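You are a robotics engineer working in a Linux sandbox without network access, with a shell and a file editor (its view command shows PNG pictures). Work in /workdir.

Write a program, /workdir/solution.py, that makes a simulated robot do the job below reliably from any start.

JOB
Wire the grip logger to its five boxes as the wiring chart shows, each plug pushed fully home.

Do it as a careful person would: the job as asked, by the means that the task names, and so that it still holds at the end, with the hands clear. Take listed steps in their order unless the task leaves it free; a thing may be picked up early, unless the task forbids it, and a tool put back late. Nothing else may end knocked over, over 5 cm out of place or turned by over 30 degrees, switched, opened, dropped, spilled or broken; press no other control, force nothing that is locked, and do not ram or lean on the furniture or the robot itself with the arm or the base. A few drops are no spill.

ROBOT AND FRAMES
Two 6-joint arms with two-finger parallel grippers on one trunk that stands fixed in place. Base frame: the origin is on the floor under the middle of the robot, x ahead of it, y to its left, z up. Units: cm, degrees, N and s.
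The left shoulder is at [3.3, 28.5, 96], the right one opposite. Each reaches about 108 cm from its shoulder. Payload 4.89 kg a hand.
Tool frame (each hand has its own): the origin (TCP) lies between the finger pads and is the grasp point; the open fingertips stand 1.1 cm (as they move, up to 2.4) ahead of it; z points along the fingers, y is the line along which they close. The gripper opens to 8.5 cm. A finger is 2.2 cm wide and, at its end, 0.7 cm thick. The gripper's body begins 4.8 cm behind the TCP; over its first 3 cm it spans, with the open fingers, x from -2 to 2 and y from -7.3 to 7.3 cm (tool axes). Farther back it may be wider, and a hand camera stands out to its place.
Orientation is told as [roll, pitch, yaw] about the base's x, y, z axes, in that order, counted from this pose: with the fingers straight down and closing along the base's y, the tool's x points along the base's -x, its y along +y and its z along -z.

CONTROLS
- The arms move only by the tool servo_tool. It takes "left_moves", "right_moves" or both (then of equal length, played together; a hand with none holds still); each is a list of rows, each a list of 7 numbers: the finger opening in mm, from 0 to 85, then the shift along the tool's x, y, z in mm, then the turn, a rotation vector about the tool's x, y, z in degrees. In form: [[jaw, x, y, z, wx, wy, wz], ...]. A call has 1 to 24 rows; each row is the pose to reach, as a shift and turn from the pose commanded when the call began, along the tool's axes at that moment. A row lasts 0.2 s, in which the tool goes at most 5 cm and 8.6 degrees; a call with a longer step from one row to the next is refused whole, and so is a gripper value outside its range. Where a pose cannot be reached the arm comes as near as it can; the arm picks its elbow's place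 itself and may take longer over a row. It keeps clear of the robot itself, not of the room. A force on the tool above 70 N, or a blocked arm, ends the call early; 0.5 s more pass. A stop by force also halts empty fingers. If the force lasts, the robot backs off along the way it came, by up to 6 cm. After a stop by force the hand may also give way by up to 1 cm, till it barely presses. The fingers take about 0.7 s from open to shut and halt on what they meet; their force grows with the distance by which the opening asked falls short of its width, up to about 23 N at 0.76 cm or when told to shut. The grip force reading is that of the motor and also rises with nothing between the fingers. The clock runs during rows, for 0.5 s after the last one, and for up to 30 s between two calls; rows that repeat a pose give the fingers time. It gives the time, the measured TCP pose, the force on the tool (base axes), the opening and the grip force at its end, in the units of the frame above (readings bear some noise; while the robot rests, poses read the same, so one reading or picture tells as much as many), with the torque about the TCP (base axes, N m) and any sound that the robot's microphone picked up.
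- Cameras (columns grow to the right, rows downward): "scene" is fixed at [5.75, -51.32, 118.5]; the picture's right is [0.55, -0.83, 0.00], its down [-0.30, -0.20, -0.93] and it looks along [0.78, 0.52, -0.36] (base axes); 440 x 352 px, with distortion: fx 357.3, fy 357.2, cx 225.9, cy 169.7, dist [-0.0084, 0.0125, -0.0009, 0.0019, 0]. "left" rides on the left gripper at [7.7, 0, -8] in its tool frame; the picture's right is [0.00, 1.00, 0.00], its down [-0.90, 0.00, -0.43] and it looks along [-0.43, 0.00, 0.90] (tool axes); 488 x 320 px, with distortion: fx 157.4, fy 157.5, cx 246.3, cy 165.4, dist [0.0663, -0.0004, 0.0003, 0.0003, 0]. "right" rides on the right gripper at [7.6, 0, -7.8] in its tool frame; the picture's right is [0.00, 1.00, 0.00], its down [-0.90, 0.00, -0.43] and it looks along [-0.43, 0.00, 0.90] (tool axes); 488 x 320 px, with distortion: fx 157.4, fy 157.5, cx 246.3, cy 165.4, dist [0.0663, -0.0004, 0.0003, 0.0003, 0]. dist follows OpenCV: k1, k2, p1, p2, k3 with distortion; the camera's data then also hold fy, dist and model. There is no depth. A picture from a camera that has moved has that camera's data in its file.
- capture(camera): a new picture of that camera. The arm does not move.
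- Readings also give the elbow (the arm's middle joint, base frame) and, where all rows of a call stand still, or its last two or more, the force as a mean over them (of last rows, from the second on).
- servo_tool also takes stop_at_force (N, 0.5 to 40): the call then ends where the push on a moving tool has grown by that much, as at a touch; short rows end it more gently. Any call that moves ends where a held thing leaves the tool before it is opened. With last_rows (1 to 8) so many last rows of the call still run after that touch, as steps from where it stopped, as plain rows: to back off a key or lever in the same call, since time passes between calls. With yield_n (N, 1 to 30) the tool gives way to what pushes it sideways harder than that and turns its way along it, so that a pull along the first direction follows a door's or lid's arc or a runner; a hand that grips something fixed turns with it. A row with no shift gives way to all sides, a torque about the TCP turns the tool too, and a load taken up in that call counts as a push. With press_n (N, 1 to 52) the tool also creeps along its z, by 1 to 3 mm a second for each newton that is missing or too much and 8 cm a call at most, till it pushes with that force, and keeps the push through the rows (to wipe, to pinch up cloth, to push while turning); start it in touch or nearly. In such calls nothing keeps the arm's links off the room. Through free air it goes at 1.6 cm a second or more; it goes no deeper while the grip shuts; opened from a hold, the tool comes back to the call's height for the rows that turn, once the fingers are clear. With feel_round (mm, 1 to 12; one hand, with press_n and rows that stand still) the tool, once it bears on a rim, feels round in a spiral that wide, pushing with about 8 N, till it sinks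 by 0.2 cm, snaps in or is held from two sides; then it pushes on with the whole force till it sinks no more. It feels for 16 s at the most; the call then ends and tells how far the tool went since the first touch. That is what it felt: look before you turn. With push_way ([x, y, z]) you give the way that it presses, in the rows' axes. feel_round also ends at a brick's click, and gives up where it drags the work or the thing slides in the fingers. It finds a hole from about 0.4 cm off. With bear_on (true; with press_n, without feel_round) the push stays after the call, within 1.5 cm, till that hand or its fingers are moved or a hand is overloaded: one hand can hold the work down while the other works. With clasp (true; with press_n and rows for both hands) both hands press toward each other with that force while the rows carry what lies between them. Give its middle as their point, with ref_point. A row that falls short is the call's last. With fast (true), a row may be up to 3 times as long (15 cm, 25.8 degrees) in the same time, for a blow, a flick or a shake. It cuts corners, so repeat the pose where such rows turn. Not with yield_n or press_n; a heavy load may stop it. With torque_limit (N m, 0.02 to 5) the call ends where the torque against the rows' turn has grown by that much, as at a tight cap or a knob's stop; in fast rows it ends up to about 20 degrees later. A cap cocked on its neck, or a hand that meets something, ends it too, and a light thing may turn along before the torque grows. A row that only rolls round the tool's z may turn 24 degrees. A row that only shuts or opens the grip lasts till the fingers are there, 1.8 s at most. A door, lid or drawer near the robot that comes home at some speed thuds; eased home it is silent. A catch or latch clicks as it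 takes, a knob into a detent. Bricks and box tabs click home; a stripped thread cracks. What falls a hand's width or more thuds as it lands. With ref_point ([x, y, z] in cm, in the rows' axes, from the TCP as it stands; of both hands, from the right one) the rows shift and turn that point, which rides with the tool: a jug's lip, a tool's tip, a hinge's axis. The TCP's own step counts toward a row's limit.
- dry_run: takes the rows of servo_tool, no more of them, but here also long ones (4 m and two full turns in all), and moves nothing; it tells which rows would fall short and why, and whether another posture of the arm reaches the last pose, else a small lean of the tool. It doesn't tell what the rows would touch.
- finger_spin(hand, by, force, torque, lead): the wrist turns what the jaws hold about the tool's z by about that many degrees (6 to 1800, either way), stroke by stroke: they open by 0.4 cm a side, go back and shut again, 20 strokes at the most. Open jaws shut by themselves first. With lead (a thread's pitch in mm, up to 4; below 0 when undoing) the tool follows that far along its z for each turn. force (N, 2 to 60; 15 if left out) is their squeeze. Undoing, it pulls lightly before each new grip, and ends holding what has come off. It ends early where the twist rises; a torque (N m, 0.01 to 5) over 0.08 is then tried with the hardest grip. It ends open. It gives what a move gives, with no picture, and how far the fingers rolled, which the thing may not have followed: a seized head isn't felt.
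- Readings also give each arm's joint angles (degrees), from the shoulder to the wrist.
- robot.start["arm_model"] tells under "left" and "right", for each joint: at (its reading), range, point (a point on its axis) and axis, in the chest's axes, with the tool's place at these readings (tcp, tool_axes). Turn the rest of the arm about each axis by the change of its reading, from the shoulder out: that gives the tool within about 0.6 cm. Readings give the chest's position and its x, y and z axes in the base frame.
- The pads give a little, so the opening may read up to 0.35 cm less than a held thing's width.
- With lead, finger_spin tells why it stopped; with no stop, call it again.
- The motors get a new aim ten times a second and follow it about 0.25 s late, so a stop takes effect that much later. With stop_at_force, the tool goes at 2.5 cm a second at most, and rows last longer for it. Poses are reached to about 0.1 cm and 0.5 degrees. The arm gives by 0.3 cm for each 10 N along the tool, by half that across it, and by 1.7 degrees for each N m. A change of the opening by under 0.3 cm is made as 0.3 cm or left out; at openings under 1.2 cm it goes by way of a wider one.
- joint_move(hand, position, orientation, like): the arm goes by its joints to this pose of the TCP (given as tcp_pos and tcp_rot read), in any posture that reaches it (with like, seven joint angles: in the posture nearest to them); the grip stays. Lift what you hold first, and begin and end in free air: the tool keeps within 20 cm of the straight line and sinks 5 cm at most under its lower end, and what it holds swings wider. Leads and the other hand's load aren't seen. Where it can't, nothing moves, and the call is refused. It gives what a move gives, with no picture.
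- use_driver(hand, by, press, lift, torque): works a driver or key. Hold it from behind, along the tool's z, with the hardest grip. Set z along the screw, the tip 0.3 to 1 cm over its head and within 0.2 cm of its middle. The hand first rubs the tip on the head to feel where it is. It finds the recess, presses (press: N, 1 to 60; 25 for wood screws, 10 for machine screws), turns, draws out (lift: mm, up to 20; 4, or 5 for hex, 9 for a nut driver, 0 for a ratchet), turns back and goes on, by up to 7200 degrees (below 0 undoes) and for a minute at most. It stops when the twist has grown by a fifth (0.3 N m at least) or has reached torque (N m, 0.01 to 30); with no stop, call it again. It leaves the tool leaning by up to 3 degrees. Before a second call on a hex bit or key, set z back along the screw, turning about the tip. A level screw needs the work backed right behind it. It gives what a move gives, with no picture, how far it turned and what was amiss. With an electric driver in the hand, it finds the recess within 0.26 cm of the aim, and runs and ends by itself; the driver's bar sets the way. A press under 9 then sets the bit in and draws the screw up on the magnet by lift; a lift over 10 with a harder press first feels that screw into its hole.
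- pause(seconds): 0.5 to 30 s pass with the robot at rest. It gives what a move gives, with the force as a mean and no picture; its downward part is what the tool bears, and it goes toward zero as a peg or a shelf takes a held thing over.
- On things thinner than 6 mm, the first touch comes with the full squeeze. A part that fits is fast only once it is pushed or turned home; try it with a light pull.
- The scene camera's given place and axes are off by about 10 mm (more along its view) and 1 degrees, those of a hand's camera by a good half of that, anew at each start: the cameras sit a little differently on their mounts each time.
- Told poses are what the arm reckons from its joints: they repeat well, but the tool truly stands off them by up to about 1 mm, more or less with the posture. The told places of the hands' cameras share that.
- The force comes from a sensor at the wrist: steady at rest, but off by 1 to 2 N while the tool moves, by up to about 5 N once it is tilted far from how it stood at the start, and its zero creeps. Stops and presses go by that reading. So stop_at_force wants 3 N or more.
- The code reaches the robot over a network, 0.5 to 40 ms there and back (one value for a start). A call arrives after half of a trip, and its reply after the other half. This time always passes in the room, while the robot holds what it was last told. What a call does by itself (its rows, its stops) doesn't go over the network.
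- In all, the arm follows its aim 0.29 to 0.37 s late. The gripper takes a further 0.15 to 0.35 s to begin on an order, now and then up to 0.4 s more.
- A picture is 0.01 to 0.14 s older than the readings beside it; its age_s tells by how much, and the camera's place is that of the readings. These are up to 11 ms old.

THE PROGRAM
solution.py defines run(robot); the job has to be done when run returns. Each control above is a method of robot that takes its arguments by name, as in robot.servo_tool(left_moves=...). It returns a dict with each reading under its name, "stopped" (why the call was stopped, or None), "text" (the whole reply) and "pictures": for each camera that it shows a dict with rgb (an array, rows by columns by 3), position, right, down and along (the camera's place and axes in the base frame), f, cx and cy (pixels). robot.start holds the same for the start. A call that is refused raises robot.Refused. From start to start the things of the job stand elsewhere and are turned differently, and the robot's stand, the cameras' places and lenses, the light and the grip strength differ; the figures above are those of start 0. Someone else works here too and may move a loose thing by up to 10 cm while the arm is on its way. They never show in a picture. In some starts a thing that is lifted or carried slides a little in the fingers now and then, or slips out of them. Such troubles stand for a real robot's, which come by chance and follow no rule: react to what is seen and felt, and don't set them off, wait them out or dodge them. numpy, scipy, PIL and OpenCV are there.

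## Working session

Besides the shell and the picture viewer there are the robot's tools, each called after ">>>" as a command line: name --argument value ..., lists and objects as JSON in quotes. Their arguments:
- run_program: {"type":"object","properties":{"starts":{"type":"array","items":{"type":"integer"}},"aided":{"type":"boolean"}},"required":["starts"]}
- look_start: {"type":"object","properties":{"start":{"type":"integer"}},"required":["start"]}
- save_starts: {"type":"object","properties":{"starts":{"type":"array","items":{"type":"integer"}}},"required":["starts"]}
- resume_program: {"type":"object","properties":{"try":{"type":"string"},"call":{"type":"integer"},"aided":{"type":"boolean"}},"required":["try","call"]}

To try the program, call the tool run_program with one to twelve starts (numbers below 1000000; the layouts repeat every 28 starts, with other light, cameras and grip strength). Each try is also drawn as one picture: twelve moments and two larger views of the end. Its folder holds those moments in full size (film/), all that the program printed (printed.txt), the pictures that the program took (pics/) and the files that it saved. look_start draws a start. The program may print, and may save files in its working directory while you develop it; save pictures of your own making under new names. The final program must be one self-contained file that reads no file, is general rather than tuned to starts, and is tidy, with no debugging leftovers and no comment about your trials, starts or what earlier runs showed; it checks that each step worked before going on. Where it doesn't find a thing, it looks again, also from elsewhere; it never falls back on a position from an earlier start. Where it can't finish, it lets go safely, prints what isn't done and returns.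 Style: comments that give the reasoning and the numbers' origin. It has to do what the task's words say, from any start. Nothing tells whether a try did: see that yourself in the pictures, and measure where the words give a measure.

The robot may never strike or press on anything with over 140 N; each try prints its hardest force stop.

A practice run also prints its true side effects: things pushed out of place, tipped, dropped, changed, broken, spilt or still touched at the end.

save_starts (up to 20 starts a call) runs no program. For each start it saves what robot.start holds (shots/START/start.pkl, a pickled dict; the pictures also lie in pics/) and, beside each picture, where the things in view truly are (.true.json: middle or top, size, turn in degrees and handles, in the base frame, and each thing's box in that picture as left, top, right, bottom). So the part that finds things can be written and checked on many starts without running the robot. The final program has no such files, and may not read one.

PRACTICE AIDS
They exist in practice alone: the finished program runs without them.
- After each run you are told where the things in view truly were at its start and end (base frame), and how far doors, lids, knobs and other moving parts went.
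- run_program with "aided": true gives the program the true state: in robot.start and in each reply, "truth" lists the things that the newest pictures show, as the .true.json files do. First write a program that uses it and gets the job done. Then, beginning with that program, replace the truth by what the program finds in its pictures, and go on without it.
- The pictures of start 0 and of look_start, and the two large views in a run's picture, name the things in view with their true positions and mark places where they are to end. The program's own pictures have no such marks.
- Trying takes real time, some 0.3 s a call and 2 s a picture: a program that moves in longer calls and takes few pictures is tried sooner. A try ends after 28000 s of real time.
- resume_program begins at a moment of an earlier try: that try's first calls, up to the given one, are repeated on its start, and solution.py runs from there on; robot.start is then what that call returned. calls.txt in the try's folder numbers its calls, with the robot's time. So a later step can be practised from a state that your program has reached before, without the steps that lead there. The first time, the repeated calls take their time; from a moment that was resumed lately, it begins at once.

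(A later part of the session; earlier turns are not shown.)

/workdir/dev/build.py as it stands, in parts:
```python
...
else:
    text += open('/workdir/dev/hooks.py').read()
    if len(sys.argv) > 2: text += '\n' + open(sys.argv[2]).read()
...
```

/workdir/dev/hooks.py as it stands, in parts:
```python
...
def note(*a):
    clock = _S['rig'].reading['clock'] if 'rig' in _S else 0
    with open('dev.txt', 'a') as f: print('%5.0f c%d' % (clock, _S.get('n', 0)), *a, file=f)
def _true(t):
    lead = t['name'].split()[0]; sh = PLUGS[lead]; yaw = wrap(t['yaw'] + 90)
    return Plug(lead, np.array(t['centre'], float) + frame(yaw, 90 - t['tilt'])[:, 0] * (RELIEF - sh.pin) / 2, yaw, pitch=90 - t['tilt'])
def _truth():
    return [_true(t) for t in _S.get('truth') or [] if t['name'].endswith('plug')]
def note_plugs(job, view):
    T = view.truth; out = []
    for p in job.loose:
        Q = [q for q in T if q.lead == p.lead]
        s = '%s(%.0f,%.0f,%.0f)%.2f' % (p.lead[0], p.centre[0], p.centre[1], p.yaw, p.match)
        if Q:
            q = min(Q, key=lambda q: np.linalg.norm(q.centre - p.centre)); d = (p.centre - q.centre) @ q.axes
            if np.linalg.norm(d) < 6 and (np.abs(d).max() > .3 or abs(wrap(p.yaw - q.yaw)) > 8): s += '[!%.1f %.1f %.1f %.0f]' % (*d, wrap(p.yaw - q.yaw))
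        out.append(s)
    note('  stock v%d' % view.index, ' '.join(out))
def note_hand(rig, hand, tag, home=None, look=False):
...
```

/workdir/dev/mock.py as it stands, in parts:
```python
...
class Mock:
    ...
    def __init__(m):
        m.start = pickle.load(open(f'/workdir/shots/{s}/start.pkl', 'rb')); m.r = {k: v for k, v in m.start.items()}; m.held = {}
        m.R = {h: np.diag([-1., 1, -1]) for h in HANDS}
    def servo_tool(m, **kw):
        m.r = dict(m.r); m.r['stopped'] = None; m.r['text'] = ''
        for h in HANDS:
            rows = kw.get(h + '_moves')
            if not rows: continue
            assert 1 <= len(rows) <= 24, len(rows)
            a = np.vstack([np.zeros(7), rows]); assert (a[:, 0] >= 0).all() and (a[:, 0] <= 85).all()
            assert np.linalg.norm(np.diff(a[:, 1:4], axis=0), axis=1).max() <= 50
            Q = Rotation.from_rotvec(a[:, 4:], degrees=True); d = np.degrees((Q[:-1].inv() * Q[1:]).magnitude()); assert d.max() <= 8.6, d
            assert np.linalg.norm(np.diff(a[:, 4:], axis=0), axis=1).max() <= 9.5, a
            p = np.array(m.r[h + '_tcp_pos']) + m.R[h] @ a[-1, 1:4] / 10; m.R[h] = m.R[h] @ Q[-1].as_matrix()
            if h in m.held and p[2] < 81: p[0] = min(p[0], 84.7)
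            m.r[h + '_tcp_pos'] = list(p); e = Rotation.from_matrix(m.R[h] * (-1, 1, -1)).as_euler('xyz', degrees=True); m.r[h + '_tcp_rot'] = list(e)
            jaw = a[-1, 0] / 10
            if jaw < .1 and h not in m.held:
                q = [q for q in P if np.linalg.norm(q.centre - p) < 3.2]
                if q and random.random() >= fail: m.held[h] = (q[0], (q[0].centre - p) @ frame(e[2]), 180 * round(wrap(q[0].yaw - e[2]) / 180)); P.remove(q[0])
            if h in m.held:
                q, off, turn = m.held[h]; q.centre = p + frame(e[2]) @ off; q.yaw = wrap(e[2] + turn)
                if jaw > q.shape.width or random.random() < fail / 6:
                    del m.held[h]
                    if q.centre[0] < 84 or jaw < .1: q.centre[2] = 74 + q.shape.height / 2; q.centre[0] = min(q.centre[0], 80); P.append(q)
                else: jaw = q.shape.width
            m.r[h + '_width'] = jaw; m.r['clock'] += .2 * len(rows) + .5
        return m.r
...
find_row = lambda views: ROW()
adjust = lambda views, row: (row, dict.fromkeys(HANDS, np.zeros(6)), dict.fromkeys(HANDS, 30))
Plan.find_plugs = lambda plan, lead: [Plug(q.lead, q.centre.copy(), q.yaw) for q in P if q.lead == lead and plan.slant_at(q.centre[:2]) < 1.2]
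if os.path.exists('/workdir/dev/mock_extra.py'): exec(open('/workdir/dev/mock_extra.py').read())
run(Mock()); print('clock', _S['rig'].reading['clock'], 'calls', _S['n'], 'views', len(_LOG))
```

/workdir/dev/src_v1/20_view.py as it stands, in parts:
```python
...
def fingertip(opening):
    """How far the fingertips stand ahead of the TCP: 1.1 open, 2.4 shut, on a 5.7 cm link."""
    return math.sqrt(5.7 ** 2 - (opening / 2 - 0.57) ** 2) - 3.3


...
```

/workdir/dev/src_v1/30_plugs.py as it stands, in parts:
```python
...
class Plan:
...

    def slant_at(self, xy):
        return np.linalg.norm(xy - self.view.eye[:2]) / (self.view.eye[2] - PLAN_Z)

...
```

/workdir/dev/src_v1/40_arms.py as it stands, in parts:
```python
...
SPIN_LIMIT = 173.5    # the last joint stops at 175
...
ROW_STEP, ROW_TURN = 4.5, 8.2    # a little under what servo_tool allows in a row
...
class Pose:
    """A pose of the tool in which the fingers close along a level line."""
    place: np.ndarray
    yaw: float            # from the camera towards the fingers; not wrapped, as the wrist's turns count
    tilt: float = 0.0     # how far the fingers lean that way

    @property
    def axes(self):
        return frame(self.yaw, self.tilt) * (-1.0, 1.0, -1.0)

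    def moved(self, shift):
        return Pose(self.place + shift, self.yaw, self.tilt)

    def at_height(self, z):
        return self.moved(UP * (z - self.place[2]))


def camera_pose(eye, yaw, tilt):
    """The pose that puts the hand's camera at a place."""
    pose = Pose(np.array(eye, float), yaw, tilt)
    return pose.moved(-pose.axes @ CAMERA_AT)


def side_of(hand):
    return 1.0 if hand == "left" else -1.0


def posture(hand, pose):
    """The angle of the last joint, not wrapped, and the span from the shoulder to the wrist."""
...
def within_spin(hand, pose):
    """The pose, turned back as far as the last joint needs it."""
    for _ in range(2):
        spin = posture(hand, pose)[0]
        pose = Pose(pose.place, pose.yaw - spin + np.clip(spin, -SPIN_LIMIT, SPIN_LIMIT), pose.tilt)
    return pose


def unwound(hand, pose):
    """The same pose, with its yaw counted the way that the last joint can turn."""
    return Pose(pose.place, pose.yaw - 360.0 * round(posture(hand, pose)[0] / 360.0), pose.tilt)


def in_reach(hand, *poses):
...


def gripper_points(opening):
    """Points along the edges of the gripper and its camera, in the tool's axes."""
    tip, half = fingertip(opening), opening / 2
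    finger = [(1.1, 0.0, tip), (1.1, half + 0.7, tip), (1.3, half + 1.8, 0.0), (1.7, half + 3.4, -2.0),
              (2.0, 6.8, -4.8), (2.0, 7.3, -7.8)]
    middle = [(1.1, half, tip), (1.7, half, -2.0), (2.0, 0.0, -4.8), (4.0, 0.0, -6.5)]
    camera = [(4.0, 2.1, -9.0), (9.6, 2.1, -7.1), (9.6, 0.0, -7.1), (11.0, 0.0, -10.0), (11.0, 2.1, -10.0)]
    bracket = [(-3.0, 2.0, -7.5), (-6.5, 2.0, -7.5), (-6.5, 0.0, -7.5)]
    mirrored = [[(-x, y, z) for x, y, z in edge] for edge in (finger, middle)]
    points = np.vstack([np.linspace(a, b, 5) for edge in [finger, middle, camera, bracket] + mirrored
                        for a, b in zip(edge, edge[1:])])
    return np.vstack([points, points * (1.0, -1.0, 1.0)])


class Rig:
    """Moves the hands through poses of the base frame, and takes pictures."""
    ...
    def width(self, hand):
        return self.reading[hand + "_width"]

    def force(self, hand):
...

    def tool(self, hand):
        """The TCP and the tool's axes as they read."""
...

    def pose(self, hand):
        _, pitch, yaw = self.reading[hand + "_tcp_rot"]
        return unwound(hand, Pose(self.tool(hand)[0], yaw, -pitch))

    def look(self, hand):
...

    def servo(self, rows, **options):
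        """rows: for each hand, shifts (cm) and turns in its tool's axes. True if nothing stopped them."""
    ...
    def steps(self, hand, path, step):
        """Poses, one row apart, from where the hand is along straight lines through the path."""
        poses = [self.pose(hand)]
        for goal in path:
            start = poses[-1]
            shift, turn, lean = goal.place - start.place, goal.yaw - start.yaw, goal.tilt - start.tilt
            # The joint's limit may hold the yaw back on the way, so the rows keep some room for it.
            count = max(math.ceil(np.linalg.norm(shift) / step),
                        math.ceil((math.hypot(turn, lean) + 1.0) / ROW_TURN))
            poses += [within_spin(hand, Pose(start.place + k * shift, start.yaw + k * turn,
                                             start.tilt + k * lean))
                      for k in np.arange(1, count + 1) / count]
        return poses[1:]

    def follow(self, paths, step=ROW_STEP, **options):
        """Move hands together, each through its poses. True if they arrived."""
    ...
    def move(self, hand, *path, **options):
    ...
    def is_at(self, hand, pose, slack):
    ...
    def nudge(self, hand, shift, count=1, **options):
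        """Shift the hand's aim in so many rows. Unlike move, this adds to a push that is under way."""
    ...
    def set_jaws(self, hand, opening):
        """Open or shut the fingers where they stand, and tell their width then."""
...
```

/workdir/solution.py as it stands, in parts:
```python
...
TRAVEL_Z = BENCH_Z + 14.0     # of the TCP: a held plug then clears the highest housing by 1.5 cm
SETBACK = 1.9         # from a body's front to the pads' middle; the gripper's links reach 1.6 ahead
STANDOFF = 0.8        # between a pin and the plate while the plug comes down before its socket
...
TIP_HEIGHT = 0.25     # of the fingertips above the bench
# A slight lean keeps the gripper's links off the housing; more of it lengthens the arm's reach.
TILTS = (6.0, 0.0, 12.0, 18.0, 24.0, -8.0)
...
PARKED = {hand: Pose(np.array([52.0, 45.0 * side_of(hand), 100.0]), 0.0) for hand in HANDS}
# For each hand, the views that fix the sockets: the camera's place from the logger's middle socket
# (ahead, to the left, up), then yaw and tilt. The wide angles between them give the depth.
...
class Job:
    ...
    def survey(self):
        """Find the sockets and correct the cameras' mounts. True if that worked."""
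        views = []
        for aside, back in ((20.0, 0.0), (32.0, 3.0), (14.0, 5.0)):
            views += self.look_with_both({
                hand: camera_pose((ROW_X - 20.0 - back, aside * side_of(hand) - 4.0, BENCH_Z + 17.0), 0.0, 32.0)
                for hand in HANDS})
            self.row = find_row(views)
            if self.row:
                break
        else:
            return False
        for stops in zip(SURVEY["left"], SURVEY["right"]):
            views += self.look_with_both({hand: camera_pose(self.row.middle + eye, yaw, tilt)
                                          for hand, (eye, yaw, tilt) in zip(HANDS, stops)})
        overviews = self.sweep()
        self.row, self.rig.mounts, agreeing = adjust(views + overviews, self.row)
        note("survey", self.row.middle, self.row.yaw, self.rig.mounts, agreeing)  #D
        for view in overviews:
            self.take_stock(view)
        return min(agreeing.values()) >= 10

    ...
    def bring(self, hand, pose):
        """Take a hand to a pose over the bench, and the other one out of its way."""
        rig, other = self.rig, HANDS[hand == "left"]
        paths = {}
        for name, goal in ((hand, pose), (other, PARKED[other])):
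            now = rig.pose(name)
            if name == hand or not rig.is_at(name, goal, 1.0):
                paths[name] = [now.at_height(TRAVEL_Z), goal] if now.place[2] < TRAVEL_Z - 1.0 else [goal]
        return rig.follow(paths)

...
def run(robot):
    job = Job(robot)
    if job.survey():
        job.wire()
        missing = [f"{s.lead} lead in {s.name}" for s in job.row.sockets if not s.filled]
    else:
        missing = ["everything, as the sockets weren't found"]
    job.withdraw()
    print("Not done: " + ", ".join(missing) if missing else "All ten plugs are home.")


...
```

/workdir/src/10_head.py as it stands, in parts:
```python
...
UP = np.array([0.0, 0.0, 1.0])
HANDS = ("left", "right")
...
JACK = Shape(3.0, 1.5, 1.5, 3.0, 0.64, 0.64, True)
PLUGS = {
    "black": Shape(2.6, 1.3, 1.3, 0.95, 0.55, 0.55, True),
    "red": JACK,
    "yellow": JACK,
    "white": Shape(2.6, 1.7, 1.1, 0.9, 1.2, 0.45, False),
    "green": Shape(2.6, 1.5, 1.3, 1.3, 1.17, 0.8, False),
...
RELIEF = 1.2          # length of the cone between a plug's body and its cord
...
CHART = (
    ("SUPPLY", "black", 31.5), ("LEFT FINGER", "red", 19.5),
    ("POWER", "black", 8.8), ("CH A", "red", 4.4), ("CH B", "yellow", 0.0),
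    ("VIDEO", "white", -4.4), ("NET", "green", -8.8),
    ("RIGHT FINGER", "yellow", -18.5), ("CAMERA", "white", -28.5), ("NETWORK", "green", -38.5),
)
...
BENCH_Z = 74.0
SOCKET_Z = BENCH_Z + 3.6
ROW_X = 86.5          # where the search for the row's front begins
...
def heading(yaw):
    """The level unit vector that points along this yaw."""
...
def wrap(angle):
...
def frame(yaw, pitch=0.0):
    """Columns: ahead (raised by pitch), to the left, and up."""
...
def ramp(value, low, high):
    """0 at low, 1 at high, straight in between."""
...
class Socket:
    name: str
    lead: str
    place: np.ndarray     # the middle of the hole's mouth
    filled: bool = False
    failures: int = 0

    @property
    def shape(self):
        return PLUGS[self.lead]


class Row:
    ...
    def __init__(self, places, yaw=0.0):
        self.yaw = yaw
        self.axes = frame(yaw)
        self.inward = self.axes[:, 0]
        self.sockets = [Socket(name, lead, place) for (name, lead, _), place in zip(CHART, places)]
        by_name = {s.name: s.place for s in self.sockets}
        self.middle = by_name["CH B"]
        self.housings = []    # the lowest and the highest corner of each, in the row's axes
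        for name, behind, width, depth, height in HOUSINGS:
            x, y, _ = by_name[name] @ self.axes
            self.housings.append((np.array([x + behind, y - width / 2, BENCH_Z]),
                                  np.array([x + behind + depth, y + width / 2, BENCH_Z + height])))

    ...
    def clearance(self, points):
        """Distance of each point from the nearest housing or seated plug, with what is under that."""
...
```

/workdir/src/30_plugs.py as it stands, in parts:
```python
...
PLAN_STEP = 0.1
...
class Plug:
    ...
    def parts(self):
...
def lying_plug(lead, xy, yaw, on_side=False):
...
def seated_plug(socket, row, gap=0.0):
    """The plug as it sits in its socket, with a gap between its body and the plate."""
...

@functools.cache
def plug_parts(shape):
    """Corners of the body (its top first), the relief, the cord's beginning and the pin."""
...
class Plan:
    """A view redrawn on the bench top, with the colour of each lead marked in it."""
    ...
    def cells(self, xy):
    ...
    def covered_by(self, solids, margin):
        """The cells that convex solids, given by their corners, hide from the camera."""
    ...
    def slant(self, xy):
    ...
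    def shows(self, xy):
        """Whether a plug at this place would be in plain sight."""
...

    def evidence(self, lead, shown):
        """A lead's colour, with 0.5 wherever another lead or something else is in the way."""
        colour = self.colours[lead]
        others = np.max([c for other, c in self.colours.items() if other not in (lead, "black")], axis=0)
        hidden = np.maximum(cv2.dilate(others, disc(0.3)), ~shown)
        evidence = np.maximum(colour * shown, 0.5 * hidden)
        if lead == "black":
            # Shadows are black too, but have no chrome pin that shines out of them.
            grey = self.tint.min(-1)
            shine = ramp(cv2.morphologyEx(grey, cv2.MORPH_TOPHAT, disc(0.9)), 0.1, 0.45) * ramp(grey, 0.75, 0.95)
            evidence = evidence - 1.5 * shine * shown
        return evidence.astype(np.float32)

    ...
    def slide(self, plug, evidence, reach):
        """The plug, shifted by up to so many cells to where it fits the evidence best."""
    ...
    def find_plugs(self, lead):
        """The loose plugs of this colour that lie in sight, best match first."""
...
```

```bash
cd /workdir; python3 - <<'EOF'
p='/workdir/src/40_arms.py'; s=open(p).read()
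s=s.replace('''    """A pose of the tool in which the fingers close along a level line."""
''','''    """A pose of the tool, counted from fingers that point straight down."""
''')
s=s.replace('''    tilt: float = 0.0     # how far the fingers lean that way

    @property
    def axes(self):
        return frame(self.yaw, self.tilt) * (-1.0, 1.0, -1.0)

    def moved(self, shift):
        return Pose(self.place + shift, self.yaw, self.tilt)
''','''    tilt: float = 0.0     # how far the fingers lean that way
    roll: float = 0.0     # how far they lean to the left of it

    @property
    def angles(self):
        return np.array([self.yaw, self.tilt, self.roll])

    @property
    def axes(self):
        c, s = math.cos(math.radians(self.roll)), math.sin(math.radians(self.roll))
        return frame(self.yaw, self.tilt) @ np.array([[-1.0, 0.0, 0.0], [0.0, c, s], [0.0, s, -c]])

    def moved(self, shift):
        return replace(self, place=self.place + shift)
''')
s=s.replace("pose = Pose(pose.place, pose.yaw - spin + np.clip(spin, -SPIN_LIMIT, SPIN_LIMIT), pose.tilt)","pose = replace(pose, yaw=pose.yaw - spin + np.clip(spin, -SPIN_LIMIT, SPIN_LIMIT))")
s=s.replace("return Pose(pose.place, pose.yaw - 360.0 * round(posture(hand, pose)[0] / 360.0), pose.tilt)","return replace(pose, yaw=pose.yaw - 360.0 * round(posture(hand, pose)[0] / 360.0))")
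s=s.replace('''        _, pitch, yaw = self.reading[hand + "_tcp_rot"]
        return unwound(hand, Pose(self.tool(hand)[0], yaw, -pitch))''','''        roll, pitch, yaw = self.reading[hand + "_tcp_rot"]
        return unwound(hand, Pose(self.tool(hand)[0], yaw, -pitch, roll))''')
s=s.replace('''            shift, turn, lean = goal.place - start.place, goal.yaw - start.yaw, goal.tilt - start.tilt
''','''            shift, turn = goal.place - start.place, goal.angles - start.angles
''').replace("math.ceil((math.hypot(turn, lean) + 1.0) / ROW_TURN))","math.ceil((np.linalg.norm(turn) + 0.4 * abs(turn[2]) + 1.0) / ROW_TURN))")
s=s.replace('''Pose(start.place + k * shift, start.yaw + k * turn,
                                             start.tilt + k * lean))''','''Pose(start.place + k * shift, *(start.angles + k * turn)))''')
s=s.replace('''def gripper_points(opening):''','''@functools.cache
def gripper_points(opening):''')
open(p,'w').write(s)

p='/workdir/src/30_plugs.py'; s=open(p).read()
s=s.replace('''    def evidence(self, lead, shown):''','''    def clutter(self, points, plug):
        """How much of any lead, the plug apart, there is at points of the bench; NaN where unseen."""
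        # Only the cores of black cords are darker than any shadow.
        leads = [ramp(c, 0.72, 0.85) if lead == "black" else ramp(c, 0.4, 0.7) for lead, c in self.colours.items()]
        clutter = np.max(leads, axis=0) * ~self.covered_by(plug.parts(), 0.2)
        clutter[~self.shown] = np.nan
        column, line = np.moveaxis(self.cells(points[..., :2]), -1, 0)
        return ndimage.map_coordinates(clutter, [line, column], order=0, cval=np.nan)

    def evidence(self, lead, shown):''')
open(p,'w').write(s)
EOF
cat > src/50_grasps.py <<'EOF'

# ------------------------------------------------------------------ planning a grasp

TRAVEL_Z = BENCH_Z + 14.0     # of the TCP: the fingertips then clear the highest housing by 1.8 cm
CARRY_Z = BENCH_Z + 9.5       # before the row: clear of seated plugs, yet little cord is lifted
SETBACK = 1.9         # from a body's front to the pads' middle; the gripper's links reach 1.6 ahead
PAD_HALF = 1.1
STANDOFF = 0.8        # between a pin and the plate while the plug comes down before its socket
SIDE_ROOM = 0.55      # between each open finger and the body
# A slight lean keeps the gripper's links off the housing; more of it lengthens the arm's reach.
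TILTS = (6.0, 0.0, 12.0, 18.0, 24.0, -8.0)


@dataclass(eq=False)
class Grasp:
    hand: str
    plug: Plug
    along: float          # the pads' middle, ahead of the body's
    backwards: bool       # the camera is over the pin, which serves only to lay the plug elsewhere
    pose: Pose
    offset: np.ndarray    # from the TCP to the body's middle: ahead, to the left and up
    cost: float

    @property
    def on_body(self):
        return abs(self.along) < self.plug.shape.length / 2 + PAD_HALF

    @property
    def opening(self):
        return PLUGS[self.plug.lead].width + 2 * SIDE_ROOM

    def carrying(self, plug, near_yaw=0.0):
        """The pose, within half a turn of a yaw, that brings the held plug to where the given one is."""
        yaw = near_yaw + wrap(plug.yaw + 180.0 * self.backwards - near_yaw)
        return Pose(plug.centre - frame(yaw) @ self.offset, yaw, self.pose.tilt)

    def before(self, socket, row):
        return self.carrying(seated_plug(socket, row, socket.shape.pin + STANDOFF))

    def serves(self, socket, row):
        """Whether this grasp can put the plug into the socket, turning it the way that the cord likes."""
        return (self.along == pushing_grip(socket.shape) and not self.backwards and not self.plug.on_side
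                and socket.side * self.pose.yaw > -90.0
                and in_reach(self.hand, self.before(socket, row).at_height(CARRY_Z),
                             self.carrying(seated_plug(socket, row, -1.0))))


def pushing_grip(shape):
    return shape.length / 2 - SETBACK


def outward_yaw(yaw, socket):
    """A plug's yaw, counted so that turning it to 0 swings the pin away from the lead's other socket.

    Turned that way, the cord ends as a plain bow. The other way puts a loop or a twist into it.
    """
    return 90.0 * socket.side + wrap(yaw - 90.0 * socket.side)


def has_room(pose, opening, row, margin=0.3):
    """Whether the gripper stays off housings and seated plugs. It comes and goes straight from above."""
    points = np.vstack([gripper_points(opening), gripper_points(0.5)])
    return row.clearance(pose.place + points @ pose.axes.T).min() > margin


def grasps_of(plug, row, along, tip_height=0.25):
    """All ways to pinch the plug from above at that place, with the fingertips so far off the bench."""
    grip = plug.centre + heading(plug.yaw) * along
    for hand, backwards, tilt in itertools.product(HANDS, (False, True), TILTS):
        lean = math.radians(tilt)
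        tip_z = grip[2] - plug.shape.height / 2 + tip_height + PAD_HALF * abs(math.sin(lean))
        wanted = Pose(grip, plug.yaw + 180.0 * backwards, tilt)
        back = (grip[2] - tip_z) / math.cos(lean) - fingertip(plug.shape.width)
        wanted = unwound(hand, wanted.moved(back * wanted.axes[:, 2]))
        # Where the wrist can't turn far enough, the closing pads turn the plug the last degrees.
        pose = within_spin(hand, wanted)
        askew = abs(pose.yaw - wanted.yaw)
        grasp = Grasp(hand, plug, along, backwards, pose, (plug.centre - wanted.place) @ frame(wanted.yaw),
                      0.5 * TILTS.index(tilt) + 0.3 * askew - 0.05 * side_of(hand) * (plug.centre[1] - row.middle[1]))
        if askew < 12.0 and in_reach(hand, pose, pose.at_height(TRAVEL_Z)) and has_room(pose, grasp.opening, row):
            yield grasp


def rectangle(alongs, acrosses):
    """Points 1 mm apart in a plug's axes."""
    return np.array([(x, y, 0.0) for x in np.arange(*alongs, 0.1) for y in np.arange(*acrosses, 0.1)])


class Planner:
    """Finds how to take a plug for a socket, among the cords that the latest plans show."""

    def __init__(self, row, plans, plug, socket, partner):
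        self.row, self.plans, self.plug, self.socket, self.partner = row, plans, plug, socket, partner

    def clutter(self, points):
        clutter = np.full(points.shape[:-1], np.nan)
        for plan in self.plans:
            newer = plan.clutter(points, self.plug)
            clutter = np.where(np.isnan(newer), clutter, newer)
        return np.nan_to_num(clutter, nan=0.1)

    def grips(self):
        """Places along the plug, each with a cost for the cords in the fingers' way and a fingertip height."""
        plug, shape = self.plug, self.plug.shape
        half, side = shape.length / 2, shape.width / 2
        area = rectangle((-6.0, 5.5), (-2.45, 2.5))
        x, y = area[:, 0], np.abs(area[:, 1])
        clutter = self.clutter(plug.centre + area @ frame(plug.yaw).T) * PLAN_STEP ** 2
        grips = [(pushing_grip(shape), 0.0), (0.5, 1.0), (half + 0.2, 2.0), (-half - 0.3, 3.0), (-half - 1.5, 4.0)]
        for along, cost in grips + [(half + 1.4, 3.0)] * (shape is JACK):
            pads = np.abs(x - along) < PAD_HALF + 0.15
            beside = [clutter[pads & (y > 0.45) & (y < side + 0.7) & (way * area[:, 1] > 0)].sum() for way in (1, -1)]
            under = clutter[pads & (y < side + 1.5)].sum()
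            # A cord that lies over the plug ahead of the fingers would be carried off with it.
            ahead = min(clutter[(x > along + PAD_HALF) & (x < half + shape.pin) & (y < side + 0.6)
                                & (way * area[:, 1] > 0.7)].sum() for way in (1, -1))
            # A cord on both sides crosses the plug and would be pinched. One on the bench can be
            # left under the fingertips, if the thing to be taken stands higher than that.
            on_body = abs(along) < half + PAD_HALF
            cost += 45.0 * min(beside) + (2.0 if on_body else 8.0) * under + 25.0 * ahead
            yield along, cost, 0.5 if on_body and under > 0.08 else 0.25 if on_body else 0.12

    def spots(self):
        """Free places to lay the plug, best first, each with its outward yaw."""
        plug, socket, row = self.plug, self.socket, self.row
        now = outward_yaw(plug.yaw, socket)
        places = [plug.centre] + [plug.centre + row.axes @ (-depth - row.depth(plug.centre), aside, 0.0)
                                  for depth in (8.0, 11.0, 14.0, 17.0, 20.0) for aside in range(-24, 25, 3)]
        yaws = [now] + [socket.side * yaw for yaw in (0.0, 45.0, 90.0, 115.0, 140.0)]
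        options = [(place, yaw) for place in places for yaw in yaws if -21.0 < row.depth(place) < -6.5]
        area = rectangle((-3.5, plug.shape.length / 2 + plug.shape.pin), (-2.6, 2.7))[::7]
        clutter = self.clutter(np.array([place + area @ frame(yaw).T for place, yaw in options])).mean(1)
        costs = []
        for (place, yaw), mess in zip(options, clutter):
            shift = place - plug.centre
            # A plug that is moved backwards, or towards its partner, may end up on its own cord.
            cost = 60.0 * mess + 0.1 * np.linalg.norm(shift) + 0.3 * max(-shift @ heading(yaw), 0.0)
            cost += abs(yaw - now) / 60.0 + 0.05 * np.linalg.norm(socket.place - place)
            if self.partner is not None:
                span = np.linalg.norm(place - self.partner)
                cost += 0.2 * max(16.0 - span, 0.0) + 1.0 * max(span - 33.0, 0.0)
            costs.append(cost)
        return [(lying_plug(plug.lead, options[i][0], options[i][1]), options[i][1]) for i in np.argsort(costs)]

    @functools.cache
    def can_be_taken(self, spot):
        """Whether a plug laid here serves the socket, even if its cord swings it back a good way."""
        swung = replace(spot, yaw=spot.yaw + 25.0 * self.socket.side)
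        return all(any(grasp.serves(self.socket, self.row) for grasp in grasps_of(p, self.row, pushing_grip(p.shape)))
                   for p in (spot, swung))

    def resting_pose(self, grasp, hand_yaw, spots):
        """The pose in which a hand that now has this yaw lays the plug on the best spot that it can."""
        now = outward_yaw(hand_yaw + 180.0 * grasp.backwards, self.socket)
        for spot, yaw in spots[:150]:
            pose = grasp.carrying(replace(spot, centre=np.append(spot.centre[:2], self.plug.centre[2])),
                                  hand_yaw + yaw - now)
            if (in_reach(grasp.hand, pose, pose.at_height(TRAVEL_Z)) and has_room(pose, grasp.opening, self.row)
                    and self.can_be_taken(spot)):
                return pose
        return None

    def grasp(self, failed):
        """The best grasp. One that doesn't serve the socket can at least lay the plug where another will."""
        options, spots = [], None
        for along, cost, tip_height in self.grips():
            cost += 7.0 * sum(f.along == along and np.linalg.norm(f.plug.centre - self.plug.centre) < 1.5 for f in failed)
            note_grip(along, cost, tip_height)  #D
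            for grasp in grasps_of(self.plug, self.row, along, tip_height):
                options.append((cost + grasp.cost + 7.0 * (not grasp.serves(self.socket, self.row)), grasp))
        for _, grasp in sorted(options, key=lambda option: option[0]):
            if grasp.serves(self.socket, self.row):
                return grasp
            spots = spots or self.spots()
            if self.resting_pose(grasp, grasp.pose.yaw, spots):
                return grasp
        return None
EOF
python3 - <<'EOF'
p='/workdir/src/10_head.py'; s=open(p).read()
s=s.replace("""    place: np.ndarray     # the middle of the hole's mouth
""","""    place: np.ndarray     # the middle of the hole's mouth
    side: float           # 1 for the left one of its lead's two sockets, -1 for the right one
""")
s=s.replace("""        self.sockets = [Socket(name, lead, place) for (name, lead, _), place in zip(CHART, places)]
""","""        self.sockets = []
        for (name, lead, _), place in zip(CHART, places):
            self.sockets.append(Socket(name, lead, place, -1.0 if any(s.lead == lead for s in self.sockets) else 1.0))
""")
open(p,'w').write(s)
EOF
cat > src/60_job.py <<'EOF'

# ------------------------------------------------------------------ handling a plug

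STIFFNESS = 31.0      # N per cm by which the arm gives under a push on a plug
PUSH = 24.0           # the stiffest plug goes home with about 18; from about 28 it slides in the pads
ROLL = 50.0           # a flat plug that stands on its side tips over from 41 degrees


class Hold:
    """One grasp, from closing the fingers to letting go."""

    def __init__(self, rig, row, grasp):
        self.rig, self.row, self.grasp, self.hand = rig, row, grasp, grasp.hand
        self.width = None

    def take(self, above=TRAVEL_Z):
        """Come down and pinch. True if the fingers hold something of the expected width."""
        rig, hand, grasp = self.rig, self.hand, self.grasp
        rig.jaws[hand] = grasp.opening
        arrived = (rig.move(hand, grasp.pose.at_height(above), grasp.pose.moved(3.0 * UP))
                   and rig.move(hand, grasp.pose, step=0.5, stop_at_force=12.0))
        note_hand(rig, hand, "down")  #D
        if arrived:
            self.width = rig.set_jaws(hand, 0.0)
            note_hand(rig, hand, "shut", look=True)  #D
            grasp.offset[2] = grasp.plug.centre[2] - rig.tool(hand)[0][2]
            if (self.is_square() or self.is_on_side()) if grasp.on_body else 0.15 < self.width < 1.0:
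                return True
        self.let_go(max(grasp.opening, rig.width(hand) + 0.5))
        return False

    def is_square(self):
        """Whether the pads lie on the body's two sides; a cord caught with it adds 0.15 cm and more."""
        return abs(self.width - PLUGS[self.grasp.plug.lead].width) < 0.1

    def is_on_side(self):
        return not self.is_square() and abs(self.width - PLUGS[self.grasp.plug.lead].height) < 0.1

    def holds(self):
        return self.rig.width(self.hand) > self.width - 0.15

    def let_go(self, opening):
        rig, hand = self.rig, self.hand
        rig.set_jaws(hand, opening)
        pose = rig.pose(hand)
        clear = pose.moved(-3.0 * pose.axes[:, 2])
        rig.move(hand, clear, replace(clear.at_height(TRAVEL_Z), roll=0.0), step=3.0)

    def carry(self, goal):
        """Lift the plug and bring it to 2.5 cm over a pose. True if it is still held."""
        rig, hand, row = self.rig, self.hand, self.row
        path = [rig.pose(hand).moved(0.5 * UP)]
        # Nearer to the row than 6.5 cm, a plug could rise into a seated one or swing into a housing.
        grip = path[0].place + fingertip(self.width) * path[0].axes[:, 2]
        path.append(path[0].moved(-max(row.depth(grip) + 6.5, 0.0) * row.inward))
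        over = goal.moved(2.5 * UP)
        if np.linalg.norm((over.place - path[-1].place)[:2]) > 3.0 or over.place[2] > path[0].place[2] + 3.0:
            path += [path[-1].at_height(CARRY_Z), goal.at_height(CARRY_Z)]
        else:
            path.append(path[-1].at_height(over.place[2]))
        arrived = rig.move(hand, *path, over, step=3.0)
        note_hand(rig, hand, "carried")  #D
        return arrived and self.holds()

    def lay_down(self, pose, roll=0.0):
        """Lay the plug on the bench; with a roll, so that it tips over as the fingers open."""
        rig, hand, grasp = self.rig, self.hand, self.grasp
        if roll:
            body = pose.axes.T @ frame(pose.yaw) @ grasp.offset
            rolled = within_spin(hand, replace(pose, roll=roll))
            rolled = rolled.moved((pose.axes - rolled.axes) @ body)
            lowest = (rolled.place + gripper_points(grasp.opening) @ rolled.axes.T)[:, 2].min()
            pose = rolled.moved((BENCH_Z + 0.1 - lowest) * UP)
        note("lay", pose.place, round(pose.yaw), roll)  #D
        if self.carry(pose):
            rig.move(hand, pose, step=0.4, stop_at_force=6.0)
        note_hand(rig, hand, "laid", look=True)  #D
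        self.let_go(grasp.opening)

    def short_of(self, socket):
        home = self.grasp.carrying(seated_plug(socket, self.row))
        return (home.place - self.rig.tool(self.hand)[0]) @ self.row.inward

    def pushing(self):
        return (self.unloaded - self.rig.force(self.hand)) @ self.row.inward

    def aim_for(self, force):
        """Shift the hand's aim by as much as gives that push if the plug stays where it is."""
        shift = (force - self.pushing()) / STIFFNESS
        self.rig.nudge(self.hand, shift * self.row.inward, math.ceil(abs(shift) / 0.35) or 1)

    def push(self, socket):
        for _ in range(9):
            if self.pushing() > PUSH - 2.5 or self.short_of(socket) < -0.5 or not self.holds():
                break
            self.aim_for(PUSH)
        note("    push", round(self.short_of(socket), 2), round(self.pushing(), 1), self.rig.width(self.hand))  #D

    def push_and_try(self, socket):
        """Push the plug in as far as it goes. True if it then withstands a light pull."""
        self.push(socket)
        self.aim_for(-6.0)
        note("    pull", round(self.short_of(socket), 2), round(self.pushing(), 1))  #D
        return self.holds() and self.pushing() < -2.5

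    def feel_for_hole(self):
        rig, hand = self.rig, self.hand
        way = [float(part) for part in self.row.inward @ rig.tool(hand)[1]]
        rig.servo({hand: [(np.zeros(3), np.zeros(3))] * 2}, press_n=12.0, feel_round=5.0, push_way=way)
        note_hand(rig, hand, "FEEL", look=True)  #D

    def seat(self, socket):
        """Push the plug, which is at the hole or in it, home and let go. False if it isn't in."""
        rig, hand = self.rig, self.hand
        self.unloaded = rig.force(hand)
        if not self.push_and_try(socket):
            if not self.holds():
                return False
            self.feel_for_hole()
            if not self.push_and_try(socket):
                return False
        self.push(socket)
        for _ in range(2):
            # Where the plug sits askew in the pads it jams; let go, it lines up with the hole.
            if -0.4 < self.short_of(socket) < 0.4:
                break
            note("REGRIP")  #D
            self.aim_for(0.0)
            rig.set_jaws(hand, self.width + 0.6)
            rig.nudge(hand, min(self.short_of(socket), 0.0) * self.row.inward)
            rig.set_jaws(hand, 0.0)
            self.push(socket)
        self.aim_for(3.0)
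        self.let_go(self.width + 1.0)
        return True

    def insert(self, socket):
        rig, hand = self.rig, self.hand
        before = self.grasp.before(socket, self.row)
        if not (self.carry(before) and rig.move(hand, before, step=0.5, stop_at_force=10.0)):
            return False
        note_hand(rig, hand, "before", look=True)  #D
        if self.seat(socket):
            return True
        note_hand(rig, hand, "BLOCKED", look=True)  #D
        rig.move(hand, before, step=0.5)
        return False


# ------------------------------------------------------------------ the job

OVERVIEW_X, OVERVIEW_Z = -18.0, BENCH_Z + 25.0    # of the camera; x counts from the row's front
PARKED = {hand: Pose(np.array([52.0, 45.0 * side_of(hand), 100.0]), 0.0) for hand in HANDS}
# For each hand, the views that fix the sockets: the camera's place from the logger's middle socket
# (ahead, to the left, up), then yaw and tilt. The wide angles between them give the depth.
SURVEY = {
    "left": (((-18.5, 33.0, 12.5), -35.0, 38.0), ((-19.0, 21.0, 9.0), 0.0, 42.0),
             ((-18.5, 9.0, 12.5), 30.0, 38.0), ((-14.5, 16.0, 19.5), 0.0, 10.0)),
    "right": (((-18.5, -12.0, 12.5), -35.0, 38.0), ((-19.0, -23.0, 9.0), 0.0, 42.0),
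              ((-18.5, -35.0, 12.5), 35.0, 38.0), ((-14.5, -22.0, 19.5), 0.0, 10.0)),
}
SWEEP = {"left": (8.0, 32.0), "right": (-16.0, -40.0)}    # overviews, along the row
# A lead that is done hangs over the bench between its sockets, so those leads come first whose
# plugs lie under another's span.
ORDER = ("green", "yellow", "white", "black", "red")


class Job:
    def __init__(self, robot):
        self.rig = Rig(robot)
        self.row = None
        self.loose = {lead: [] for lead in PLUGS}     # the plugs last seen lying on the bench
        self.plans = []       # made since the last time that anything was touched
        self.failed = []      # grasps that came to nothing
        self.hand = "right"   # the one that is over the bench

    # ---- looking

    def look_with_both(self, poses):
        self.rig.jaws = dict.fromkeys(HANDS, 8.5)
        self.rig.follow({hand: [pose] for hand, pose in poses.items()})
        return [self.rig.look(hand) for hand in poses]

    def overview(self, y, x=OVERVIEW_X):
        return camera_pose((self.row.middle[0] + x, y, OVERVIEW_Z), 0.0, 5.0)

    def sweep(self):
        return [view for ys in zip(SWEEP["left"], SWEEP["right"]) for view in self.look_with_both(
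            {hand: self.overview(self.row.middle[1] + y) for hand, y in zip(HANDS, ys)})]

    def survey(self):
        """Find the sockets and correct the cameras' mounts. True if that worked."""
        views = []
        for aside, back in ((20.0, 0.0), (32.0, 3.0), (14.0, 5.0)):
            views += self.look_with_both({
                hand: camera_pose((ROW_X - 20.0 - back, aside * side_of(hand) - 4.0, BENCH_Z + 17.0), 0.0, 32.0)
                for hand in HANDS})
            self.row = find_row(views)
            if self.row:
                break
        else:
            return False
        for stops in zip(SURVEY["left"], SURVEY["right"]):
            views += self.look_with_both({hand: camera_pose(self.row.middle + eye, yaw, tilt)
                                          for hand, (eye, yaw, tilt) in zip(HANDS, stops)})
        overviews = self.sweep()
        self.row, self.rig.mounts, agreeing = adjust(views + overviews, self.row)
        note("survey", self.row.middle, self.row.yaw, self.rig.mounts, agreeing)  #D
        for view in overviews:
            self.take_stock(view, *PLUGS)
        return min(agreeing.values()) >= 10

    def open_sockets(self, lead):
        return [s for s in self.row.sockets if s.lead == lead and not s.filled]

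    def take_stock(self, view, *leads):
        """Bring the lists of loose plugs up to date with what a view shows."""
        plan = Plan(view, self.row)
        self.plans = self.plans[-3:] + [plan]
        for lead in leads:
            found = [plug for plug in plan.find_plugs(lead) if plan.slant(plug.centre[:2]) < 1.3]
            for plug in found:
                misses = sum(np.linalg.norm(f.plug.centre - plug.centre) < 1.5 for f in self.failed)
                plug.match -= 0.1 * plan.slant(plug.centre[:2]) + 0.06 * misses
            found += [old for old in self.loose[lead] if not plan.shows(old.centre[:2])
                      and all(np.linalg.norm(plug.centre - old.centre) > 2.5 for plug in found)]
            self.loose[lead] = sorted(found, key=lambda p: -p.match)[:len(self.open_sockets(lead))]
        note_plugs(self, view, leads)  #D

    def bring(self, hand, pose):
        """Take a hand to a pose over the bench, and the other one out of its way."""
        rig, other, self.hand = self.rig, HANDS[hand == "left"], hand
        paths = {}
        for name, goal in ((hand, pose), (other, PARKED[other])):
            now = rig.pose(name)
            if name == hand or not rig.is_at(name, goal, 1.0):
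                paths[name] = [now.at_height(TRAVEL_Z), goal] if now.place[2] < TRAVEL_Z - 1.0 else [goal]
        return rig.follow(paths)

    def look_from(self, pose):
        """A view from that pose, by the hand on that side; near the middle, by the one at work."""
        aside = pose.place[1] + 10.0 * side_of(self.hand)
        hand = min(HANDS, key=lambda h: (not in_reach(h, pose), -aside * side_of(h)))
        self.rig.jaws[hand] = 8.5
        self.bring(hand, pose)
        return self.rig.look(hand)

    def search(self, lead, effort):
        """Look for the lead's loose plugs: where they were, then from other sides, then everywhere."""
        known = self.loose[lead] or self.open_sockets(lead)
        y = np.mean([thing.centre[1] if isinstance(thing, Plug) else thing.place[1] for thing in known])
        self.plans = []
        for aside, x in ((0.0, OVERVIEW_X), (-14.0, -12.0), (14.0, -12.0), (-30.0, OVERVIEW_X), (30.0, OVERVIEW_X))[:effort]:
            self.take_stock(self.look_from(self.overview(np.clip(y + aside, -58.0, 50.0), x)), lead)
            if len(self.loose[lead]) == len(self.open_sockets(lead)):
                return

    # ---- wiring

    def choose(self, lead):
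        """The plug to take next, its socket, and where the lead's other end is."""
        plugs, sockets = sorted(self.loose[lead], key=lambda p: -p.centre[1]), self.open_sockets(lead)
        if len(plugs) == 1:
            seated = [s.place for s in self.row.sockets if s.lead == lead and s.filled]
            return plugs[0], min(sockets, key=lambda s: np.linalg.norm(s.place - plugs[0].centre)), next(iter(seated), None)
        # The left plug goes into the left socket, so that the lead never crosses itself. That end
        # comes first which draws the cord out, as a slack cord may fall on the other plug.
        options = [(plug, socket, other.centre) for plug, socket, other in zip(plugs, sockets, plugs[::-1])]
        return max(options, key=lambda o: np.linalg.norm(o[1].place - o[2]) - 10.0 * o[1].failures)

    def aim(self, plug, socket, partner):
        """Hover over the plug until a picture from right above confirms it. Gives a planner and its grasp."""
        for _ in range(4):
            grasp = Planner(self.row, self.plans, plug, socket, partner).grasp(self.failed)
            if grasp is None:
                break
            hand, above = grasp.hand, grasp.pose.at_height(TRAVEL_Z)
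            spots = [within_spin(hand, above.moved(ahead * heading(above.yaw))) for ahead in (6.0, 4.0, 2.0)]
            self.rig.jaws[hand] = 8.5
            self.bring(hand, next((spot for spot in spots if in_reach(hand, spot)), above))
            self.take_stock(self.rig.look(hand), plug.lead)
            old, plug = plug, min(self.loose[plug.lead], key=lambda p: np.linalg.norm(p.centre - plug.centre), default=plug)
            moved = np.linalg.norm(plug.centre - old.centre)
            if plug is old or moved > 8.0:
                break
            planner = Planner(self.row, self.plans, plug, socket, partner)
            grasp = planner.grasp(self.failed)
            if grasp and grasp.hand == hand and moved < 4.0 and abs(grasp.pose.yaw - above.yaw) < 45.0:
                return planner, grasp
        return None, None

    def attempt(self, plug, socket, partner):
        """Take one plug to its socket, or at least to a better place. True if either was done."""
        note("TASK", plug.lead, plug.centre, round(plug.yaw), socket.name)  #D
        planner, grasp = self.aim(plug, socket, partner)
        if grasp is None:
            note("NOGRASP")  #D
            return False
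        note_pick(grasp, grasp.serves(socket, self.row))  #D
        hold = Hold(self.rig, self.row, grasp)
        if not hold.take():
            self.failed.append(grasp)
            return False
        on_side = grasp.on_body and hold.is_on_side()
        grasp.plug.on_side = on_side
        direct = grasp.serves(socket, self.row)
        self.loose[plug.lead].remove(grasp.plug)
        if direct and hold.insert(socket):
            socket.filled = True
            note("SEATED")  #D
            return True
        here = self.rig.pose(grasp.hand)
        if hold.holds():
            pose = planner.resting_pose(grasp, here.yaw, planner.spots()) or grasp.pose
            hold.lay_down(pose, on_side * ROLL * (-1) ** socket.failures)
        else:
            note("LOST")  #D
            pose = here
            hold.let_go(grasp.opening)
        self.loose[plug.lead].append(lying_plug(plug.lead, pose.place, pose.yaw))
        return not direct and not on_side

    def wire(self, lead):
        for _ in range(14):
            sockets = self.open_sockets(lead)
            if not sockets:
                return
            self.search(lead, 5)
            if not self.loose[lead]:
                note("NOTFOUND")  #D
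                return
            plug, socket, partner = self.choose(lead)
            if not self.attempt(plug, socket, partner):
                socket.failures += 1

    def inspect(self):
        """Look at each seated plug from above. One that doesn't look home is felt and pushed again."""
        row, gaps = self.row, {}
        for socket in row.sockets:
            if socket.filled and socket not in gaps:
                eye = socket.place + row.axes @ (-3.0, -4.0, TRAVEL_Z + 7.9 - SOCKET_Z)
                plan = Plan(self.look_from(camera_pose(eye, row.yaw - 90.0, 0.0)), row)
                for other in row.sockets:
                    if other is socket or (other.filled and other not in gaps and plan.slant(other.place[:2]) < 0.4):
                        gaps[other] = plan.gap(other, row)
                        note_gap(self, plan, other, gaps[other])  #D
        doubtful = [socket for socket, gap in gaps.items() if gap is None or gap > 0.25]
        for socket in doubtful:
            socket.filled = False
            socket.filled = self.push_again(socket, gaps[socket] or 0.0)
        return not doubtful

    def push_again(self, socket, gap):
        note("TASK", socket.lead, socket.place, 0, "AGAIN " + socket.name)  #D
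        plug = seated_plug(socket, self.row, gap)
        grasps = [g for g in grasps_of(plug, self.row, pushing_grip(plug.shape)) if g.serves(socket, self.row)]
        if not grasps:
            return False
        grasp = min(grasps, key=lambda g: g.cost)
        self.rig.jaws[grasp.hand] = grasp.opening
        self.bring(grasp.hand, grasp.pose.at_height(TRAVEL_Z))
        hold = Hold(self.rig, self.row, grasp)
        if not hold.take():
            return False
        if hold.seat(socket):
            return True
        hold.let_go(grasp.opening)
        return False

    def withdraw(self):
        rig = self.rig
        for _ in range(3):
            if rig.follow({hand: [rig.pose(hand).at_height(max(TRAVEL_Z, rig.pose(hand).place[2])), PARKED[hand]]
                           for hand in HANDS}):
                return


def run(robot):
    job = Job(robot)
    if job.survey():
        for _ in range(3):
            for lead in ORDER:
                job.wire(lead)
            job.inspect()
            if all(socket.filled for socket in job.row.sockets):
                break
        missing = [f"{s.lead} lead in {s.name}" for s in job.row.sockets if not s.filled]
    else:
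        missing = ["everything, as the sockets weren't found"]
    job.withdraw()
    print("Not done: " + ", ".join(missing) if missing else "All ten plugs are home.")
EOF
cat >> src/30_plugs.py <<'EOF'

    def gap(self, socket, row):
        """How far the plug in a socket stands out from where it is home; None if none shows there."""
        evidence = self.evidence(socket.lead, self.shown)
        plug = self.slide(seated_plug(socket, row, 1.0), evidence, 18)
        short, aside, _ = (seated_plug(socket, row).centre - plug.centre) @ row.axes
        self.last = plug.match, short, aside  #D
        return short if plug.match > 0.3 and abs(aside) < 0.4 and short > -0.35 else None
EOF
python3 - <<'EOF'
p='/workdir/dev/hooks.py'; s=open(p).read()
s=s.replace("""    return Plug(lead, np.array(t['centre'], float) + frame(yaw, 90 - t['tilt'])[:, 0] * (RELIEF - sh.pin) / 2, yaw, pitch=90 - t['tilt'])""","""    p = Plug(lead, np.array(t['centre'], float) + frame(yaw, 90 - t['tilt'])[:, 0] * (RELIEF - sh.pin) / 2, yaw); p.pitch = 90 - t['tilt']
    return p""")
s=s.replace("def note_plugs(job, view):","""def note_grip(along, cost, tip):
    _S['grips'] = (_S.get('grips', []) + ['%.1f:%.0f%s' % (along, cost, '^' * (tip > .3))])[-6:]
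def note_pick(g, direct):
    note('pick', g.hand[0].upper(), 'yaw%.0f' % g.pose.yaw, 't%.0f' % g.pose.tilt, 'a%.1f' % g.along, 'B' * g.backwards + 'D' * bool(direct), '|', *_S['grips'][-6 if g.plug.shape is JACK else -5:])
def note_gap(job, plan, socket, gap):
    q = [q for q in plan.view.truth if q.lead == socket.lead and np.linalg.norm(q.centre - socket.place) < 5]
    true = (seated_plug(socket, job.row).centre - q[0].centre) if q else None
    note('gap', socket.name, 'v%d' % plan.view.index, 'm%.2f short %.2f aside %.2f' % plan.last, 'true', true)
def note_plugs(job, view, leads):""")
s=s.replace("for p in job.loose:","for p in [p for lead in leads for p in job.loose[lead]]:").replace("@ q.axes","@ frame(q.yaw)").replace("p.yaw, p.match)","p.yaw, p.match) + 'S' * p.on_side")
open(p,'w').write(s)
p='/workdir/dev/mock.py'; s=open(p).read()
s=s.replace("slant_at","slant")
s=s.replace("            if h in m.held and p[2] < 81: p[0] = min(p[0], 84.7)\n","""            F = np.zeros(3); p = p + m.lag.get(h, 0); m.lag[h] = 0
            if h in m.held and p[2] < 81 and p[0] > 82:
                q, off, _ = m.held[h]; lim = 86.5 - q.shape.length / 2 - off[0]
                if p[0] > lim or (m.stuck.get(h) and p[0] > lim - .3):
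                    m.stuck[h] = 1; F[0] = -(p[0] - lim) * 31; m.lag[h] = np.array([p[0] - lim, 0, 0]); p[0] = lim
            else: m.stuck[h] = 0
            m.r[h + '_contact_force'] = list(F)
""").replace("m.held = {}\n","m.held = {}; m.lag = {}; m.stuck = {}\n")
s=s.replace("if os.path.exists(","Plan.gap = lambda plan, s, row: (setattr(plan, 'last', (1, 0, 0)), 0.0 if random.random() >= fail else None)[1]\nif os.path.exists(")
open(p,'w').write(s)
EOF
export OMP_NUM_THREADS=1 OPENBLAS_NUM_THREADS=1; python3 dev/build.py dev; time python3 dev/mock.py 0; grep -E "TASK|pick|lay |NO|Error|SEAT" /tmp/mock/dev.txt | tr -s ' ' | cut -c1-130 | head -70
```

```text
1416 lines
All ten plugs are home.
clock 379.9000000000003 calls 293 views 71
 26 c23 TASK green [ 76.04 -24.47 74.6 ] -146 NETWORK
 30 c25 pick R yaw-146 t6 a-0.6 D | -0.6:0 0.5:1 1.5:2 -1.6:3 -2.8:4
 51 c42 SEATED
 53 c44 TASK green [ 69.64 -15.07 74.6 ] -146 NET
 54 c46 pick R yaw34 t6 a-0.6 B | -0.6:0 0.5:1 1.5:2 -1.6:3 -2.8:4
 58 c50 lay [ 69.93 -15.32 76.7 ] -40 0.0
 67 c57 TASK green [ 69.64 -15.07 74.65] 140 NET
 72 c59 pick R yaw140 t6 a-0.6 D | -0.6:0 0.5:1 1.5:2 -1.6:3 -2.8:4
 93 c76 SEATED
 94 c78 TASK yellow [72.18 -8.33 74.7 ] -169 RIGHT FINGER
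 95 c80 pick R yaw11 t6 a-0.4 B | -0.4:0 0.5:1 1.7:2 -1.8:3 -3.0:4 2.9:3
 99 c84 lay [ 75.65 -14.21 76.7 ] 40 0.0
 108 c91 TASK yellow [ 75.5 -14.33 74.75] -140 RIGHT FINGER
 112 c93 pick R yaw-140 t6 a-0.4 D | -0.4:0 0.5:1 1.7:2 -1.8:3 -3.0:4 2.9:3
 135 c112 SEATED
 137 c114 TASK yellow [70.08 2.87 74.7 ] -169 CH B
 143 c117 pick R yaw191 t6 a-0.4 D | -0.4:0 0.5:1 1.7:2 -1.8:3 -3.0:4 2.9:3
 167 c136 SEATED
 170 c138 TASK white [ 78.95 -33.88 74.5 ] 174 VIDEO
 174 c140 pick R yaw169 t6 a-0.6 D | -0.6:0 0.5:1 1.5:2 -1.6:3 -2.8:4
 196 c157 SEATED
 198 c159 TASK white [ 80.85 -46.62 74.5 ] -173 CAMERA
 204 c162 pick R yaw-173 t6 a-0.6 D | -0.6:0 0.5:1 1.5:2 -1.6:3 -2.8:4
 226 c179 SEATED
 230 c181 TASK black [68.78 24.22 74.6 ] 173 SUPPLY
 235 c183 pick L yaw169 t6 a-0.6 D | -0.6:0 0.5:1 1.5:2 -1.6:3 -2.8:4
 256 c200 SEATED
 258 c202 TASK black [67.38 12.82 74.6 ] 173 POWER
 264 c205 pick L yaw-187 t6 a-0.6 D | -0.6:0 0.5:1 1.5:2 -1.6:3 -2.8:4
 285 c222 SEATED
 287 c224 TASK red [78.1 25.11 74.7 ] 174 CH A
 288 c226 pick L yaw-6 t6 a-0.4 B | -0.4:0 0.5:1 1.7:2 -1.8:3 -3.0:4 2.9:3
 292 c230 lay [78.65 19.23 76.7 ] 40 0.0
 302 c237 TASK red [78.5 19.11 74.75] -140 CH A
 306 c239 pick L yaw-140 t6 a-0.4 D | -0.4:0 0.5:1 1.7:2 -1.8:3 -3.0:4 2.9:3
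 329 c258 SEATED
 331 c260 TASK red [79.2 36.41 74.7 ] 174 LEFT FINGER
 337 c263 pick L yaw174 t6 a-0.4 D | -0.4:0 0.5:1 1.7:2 -1.8:3 -3.0:4 2.9:3
 361 c282 SEATED
real	0m18.787s
user	0m17.467s
sys	0m1.389s
```

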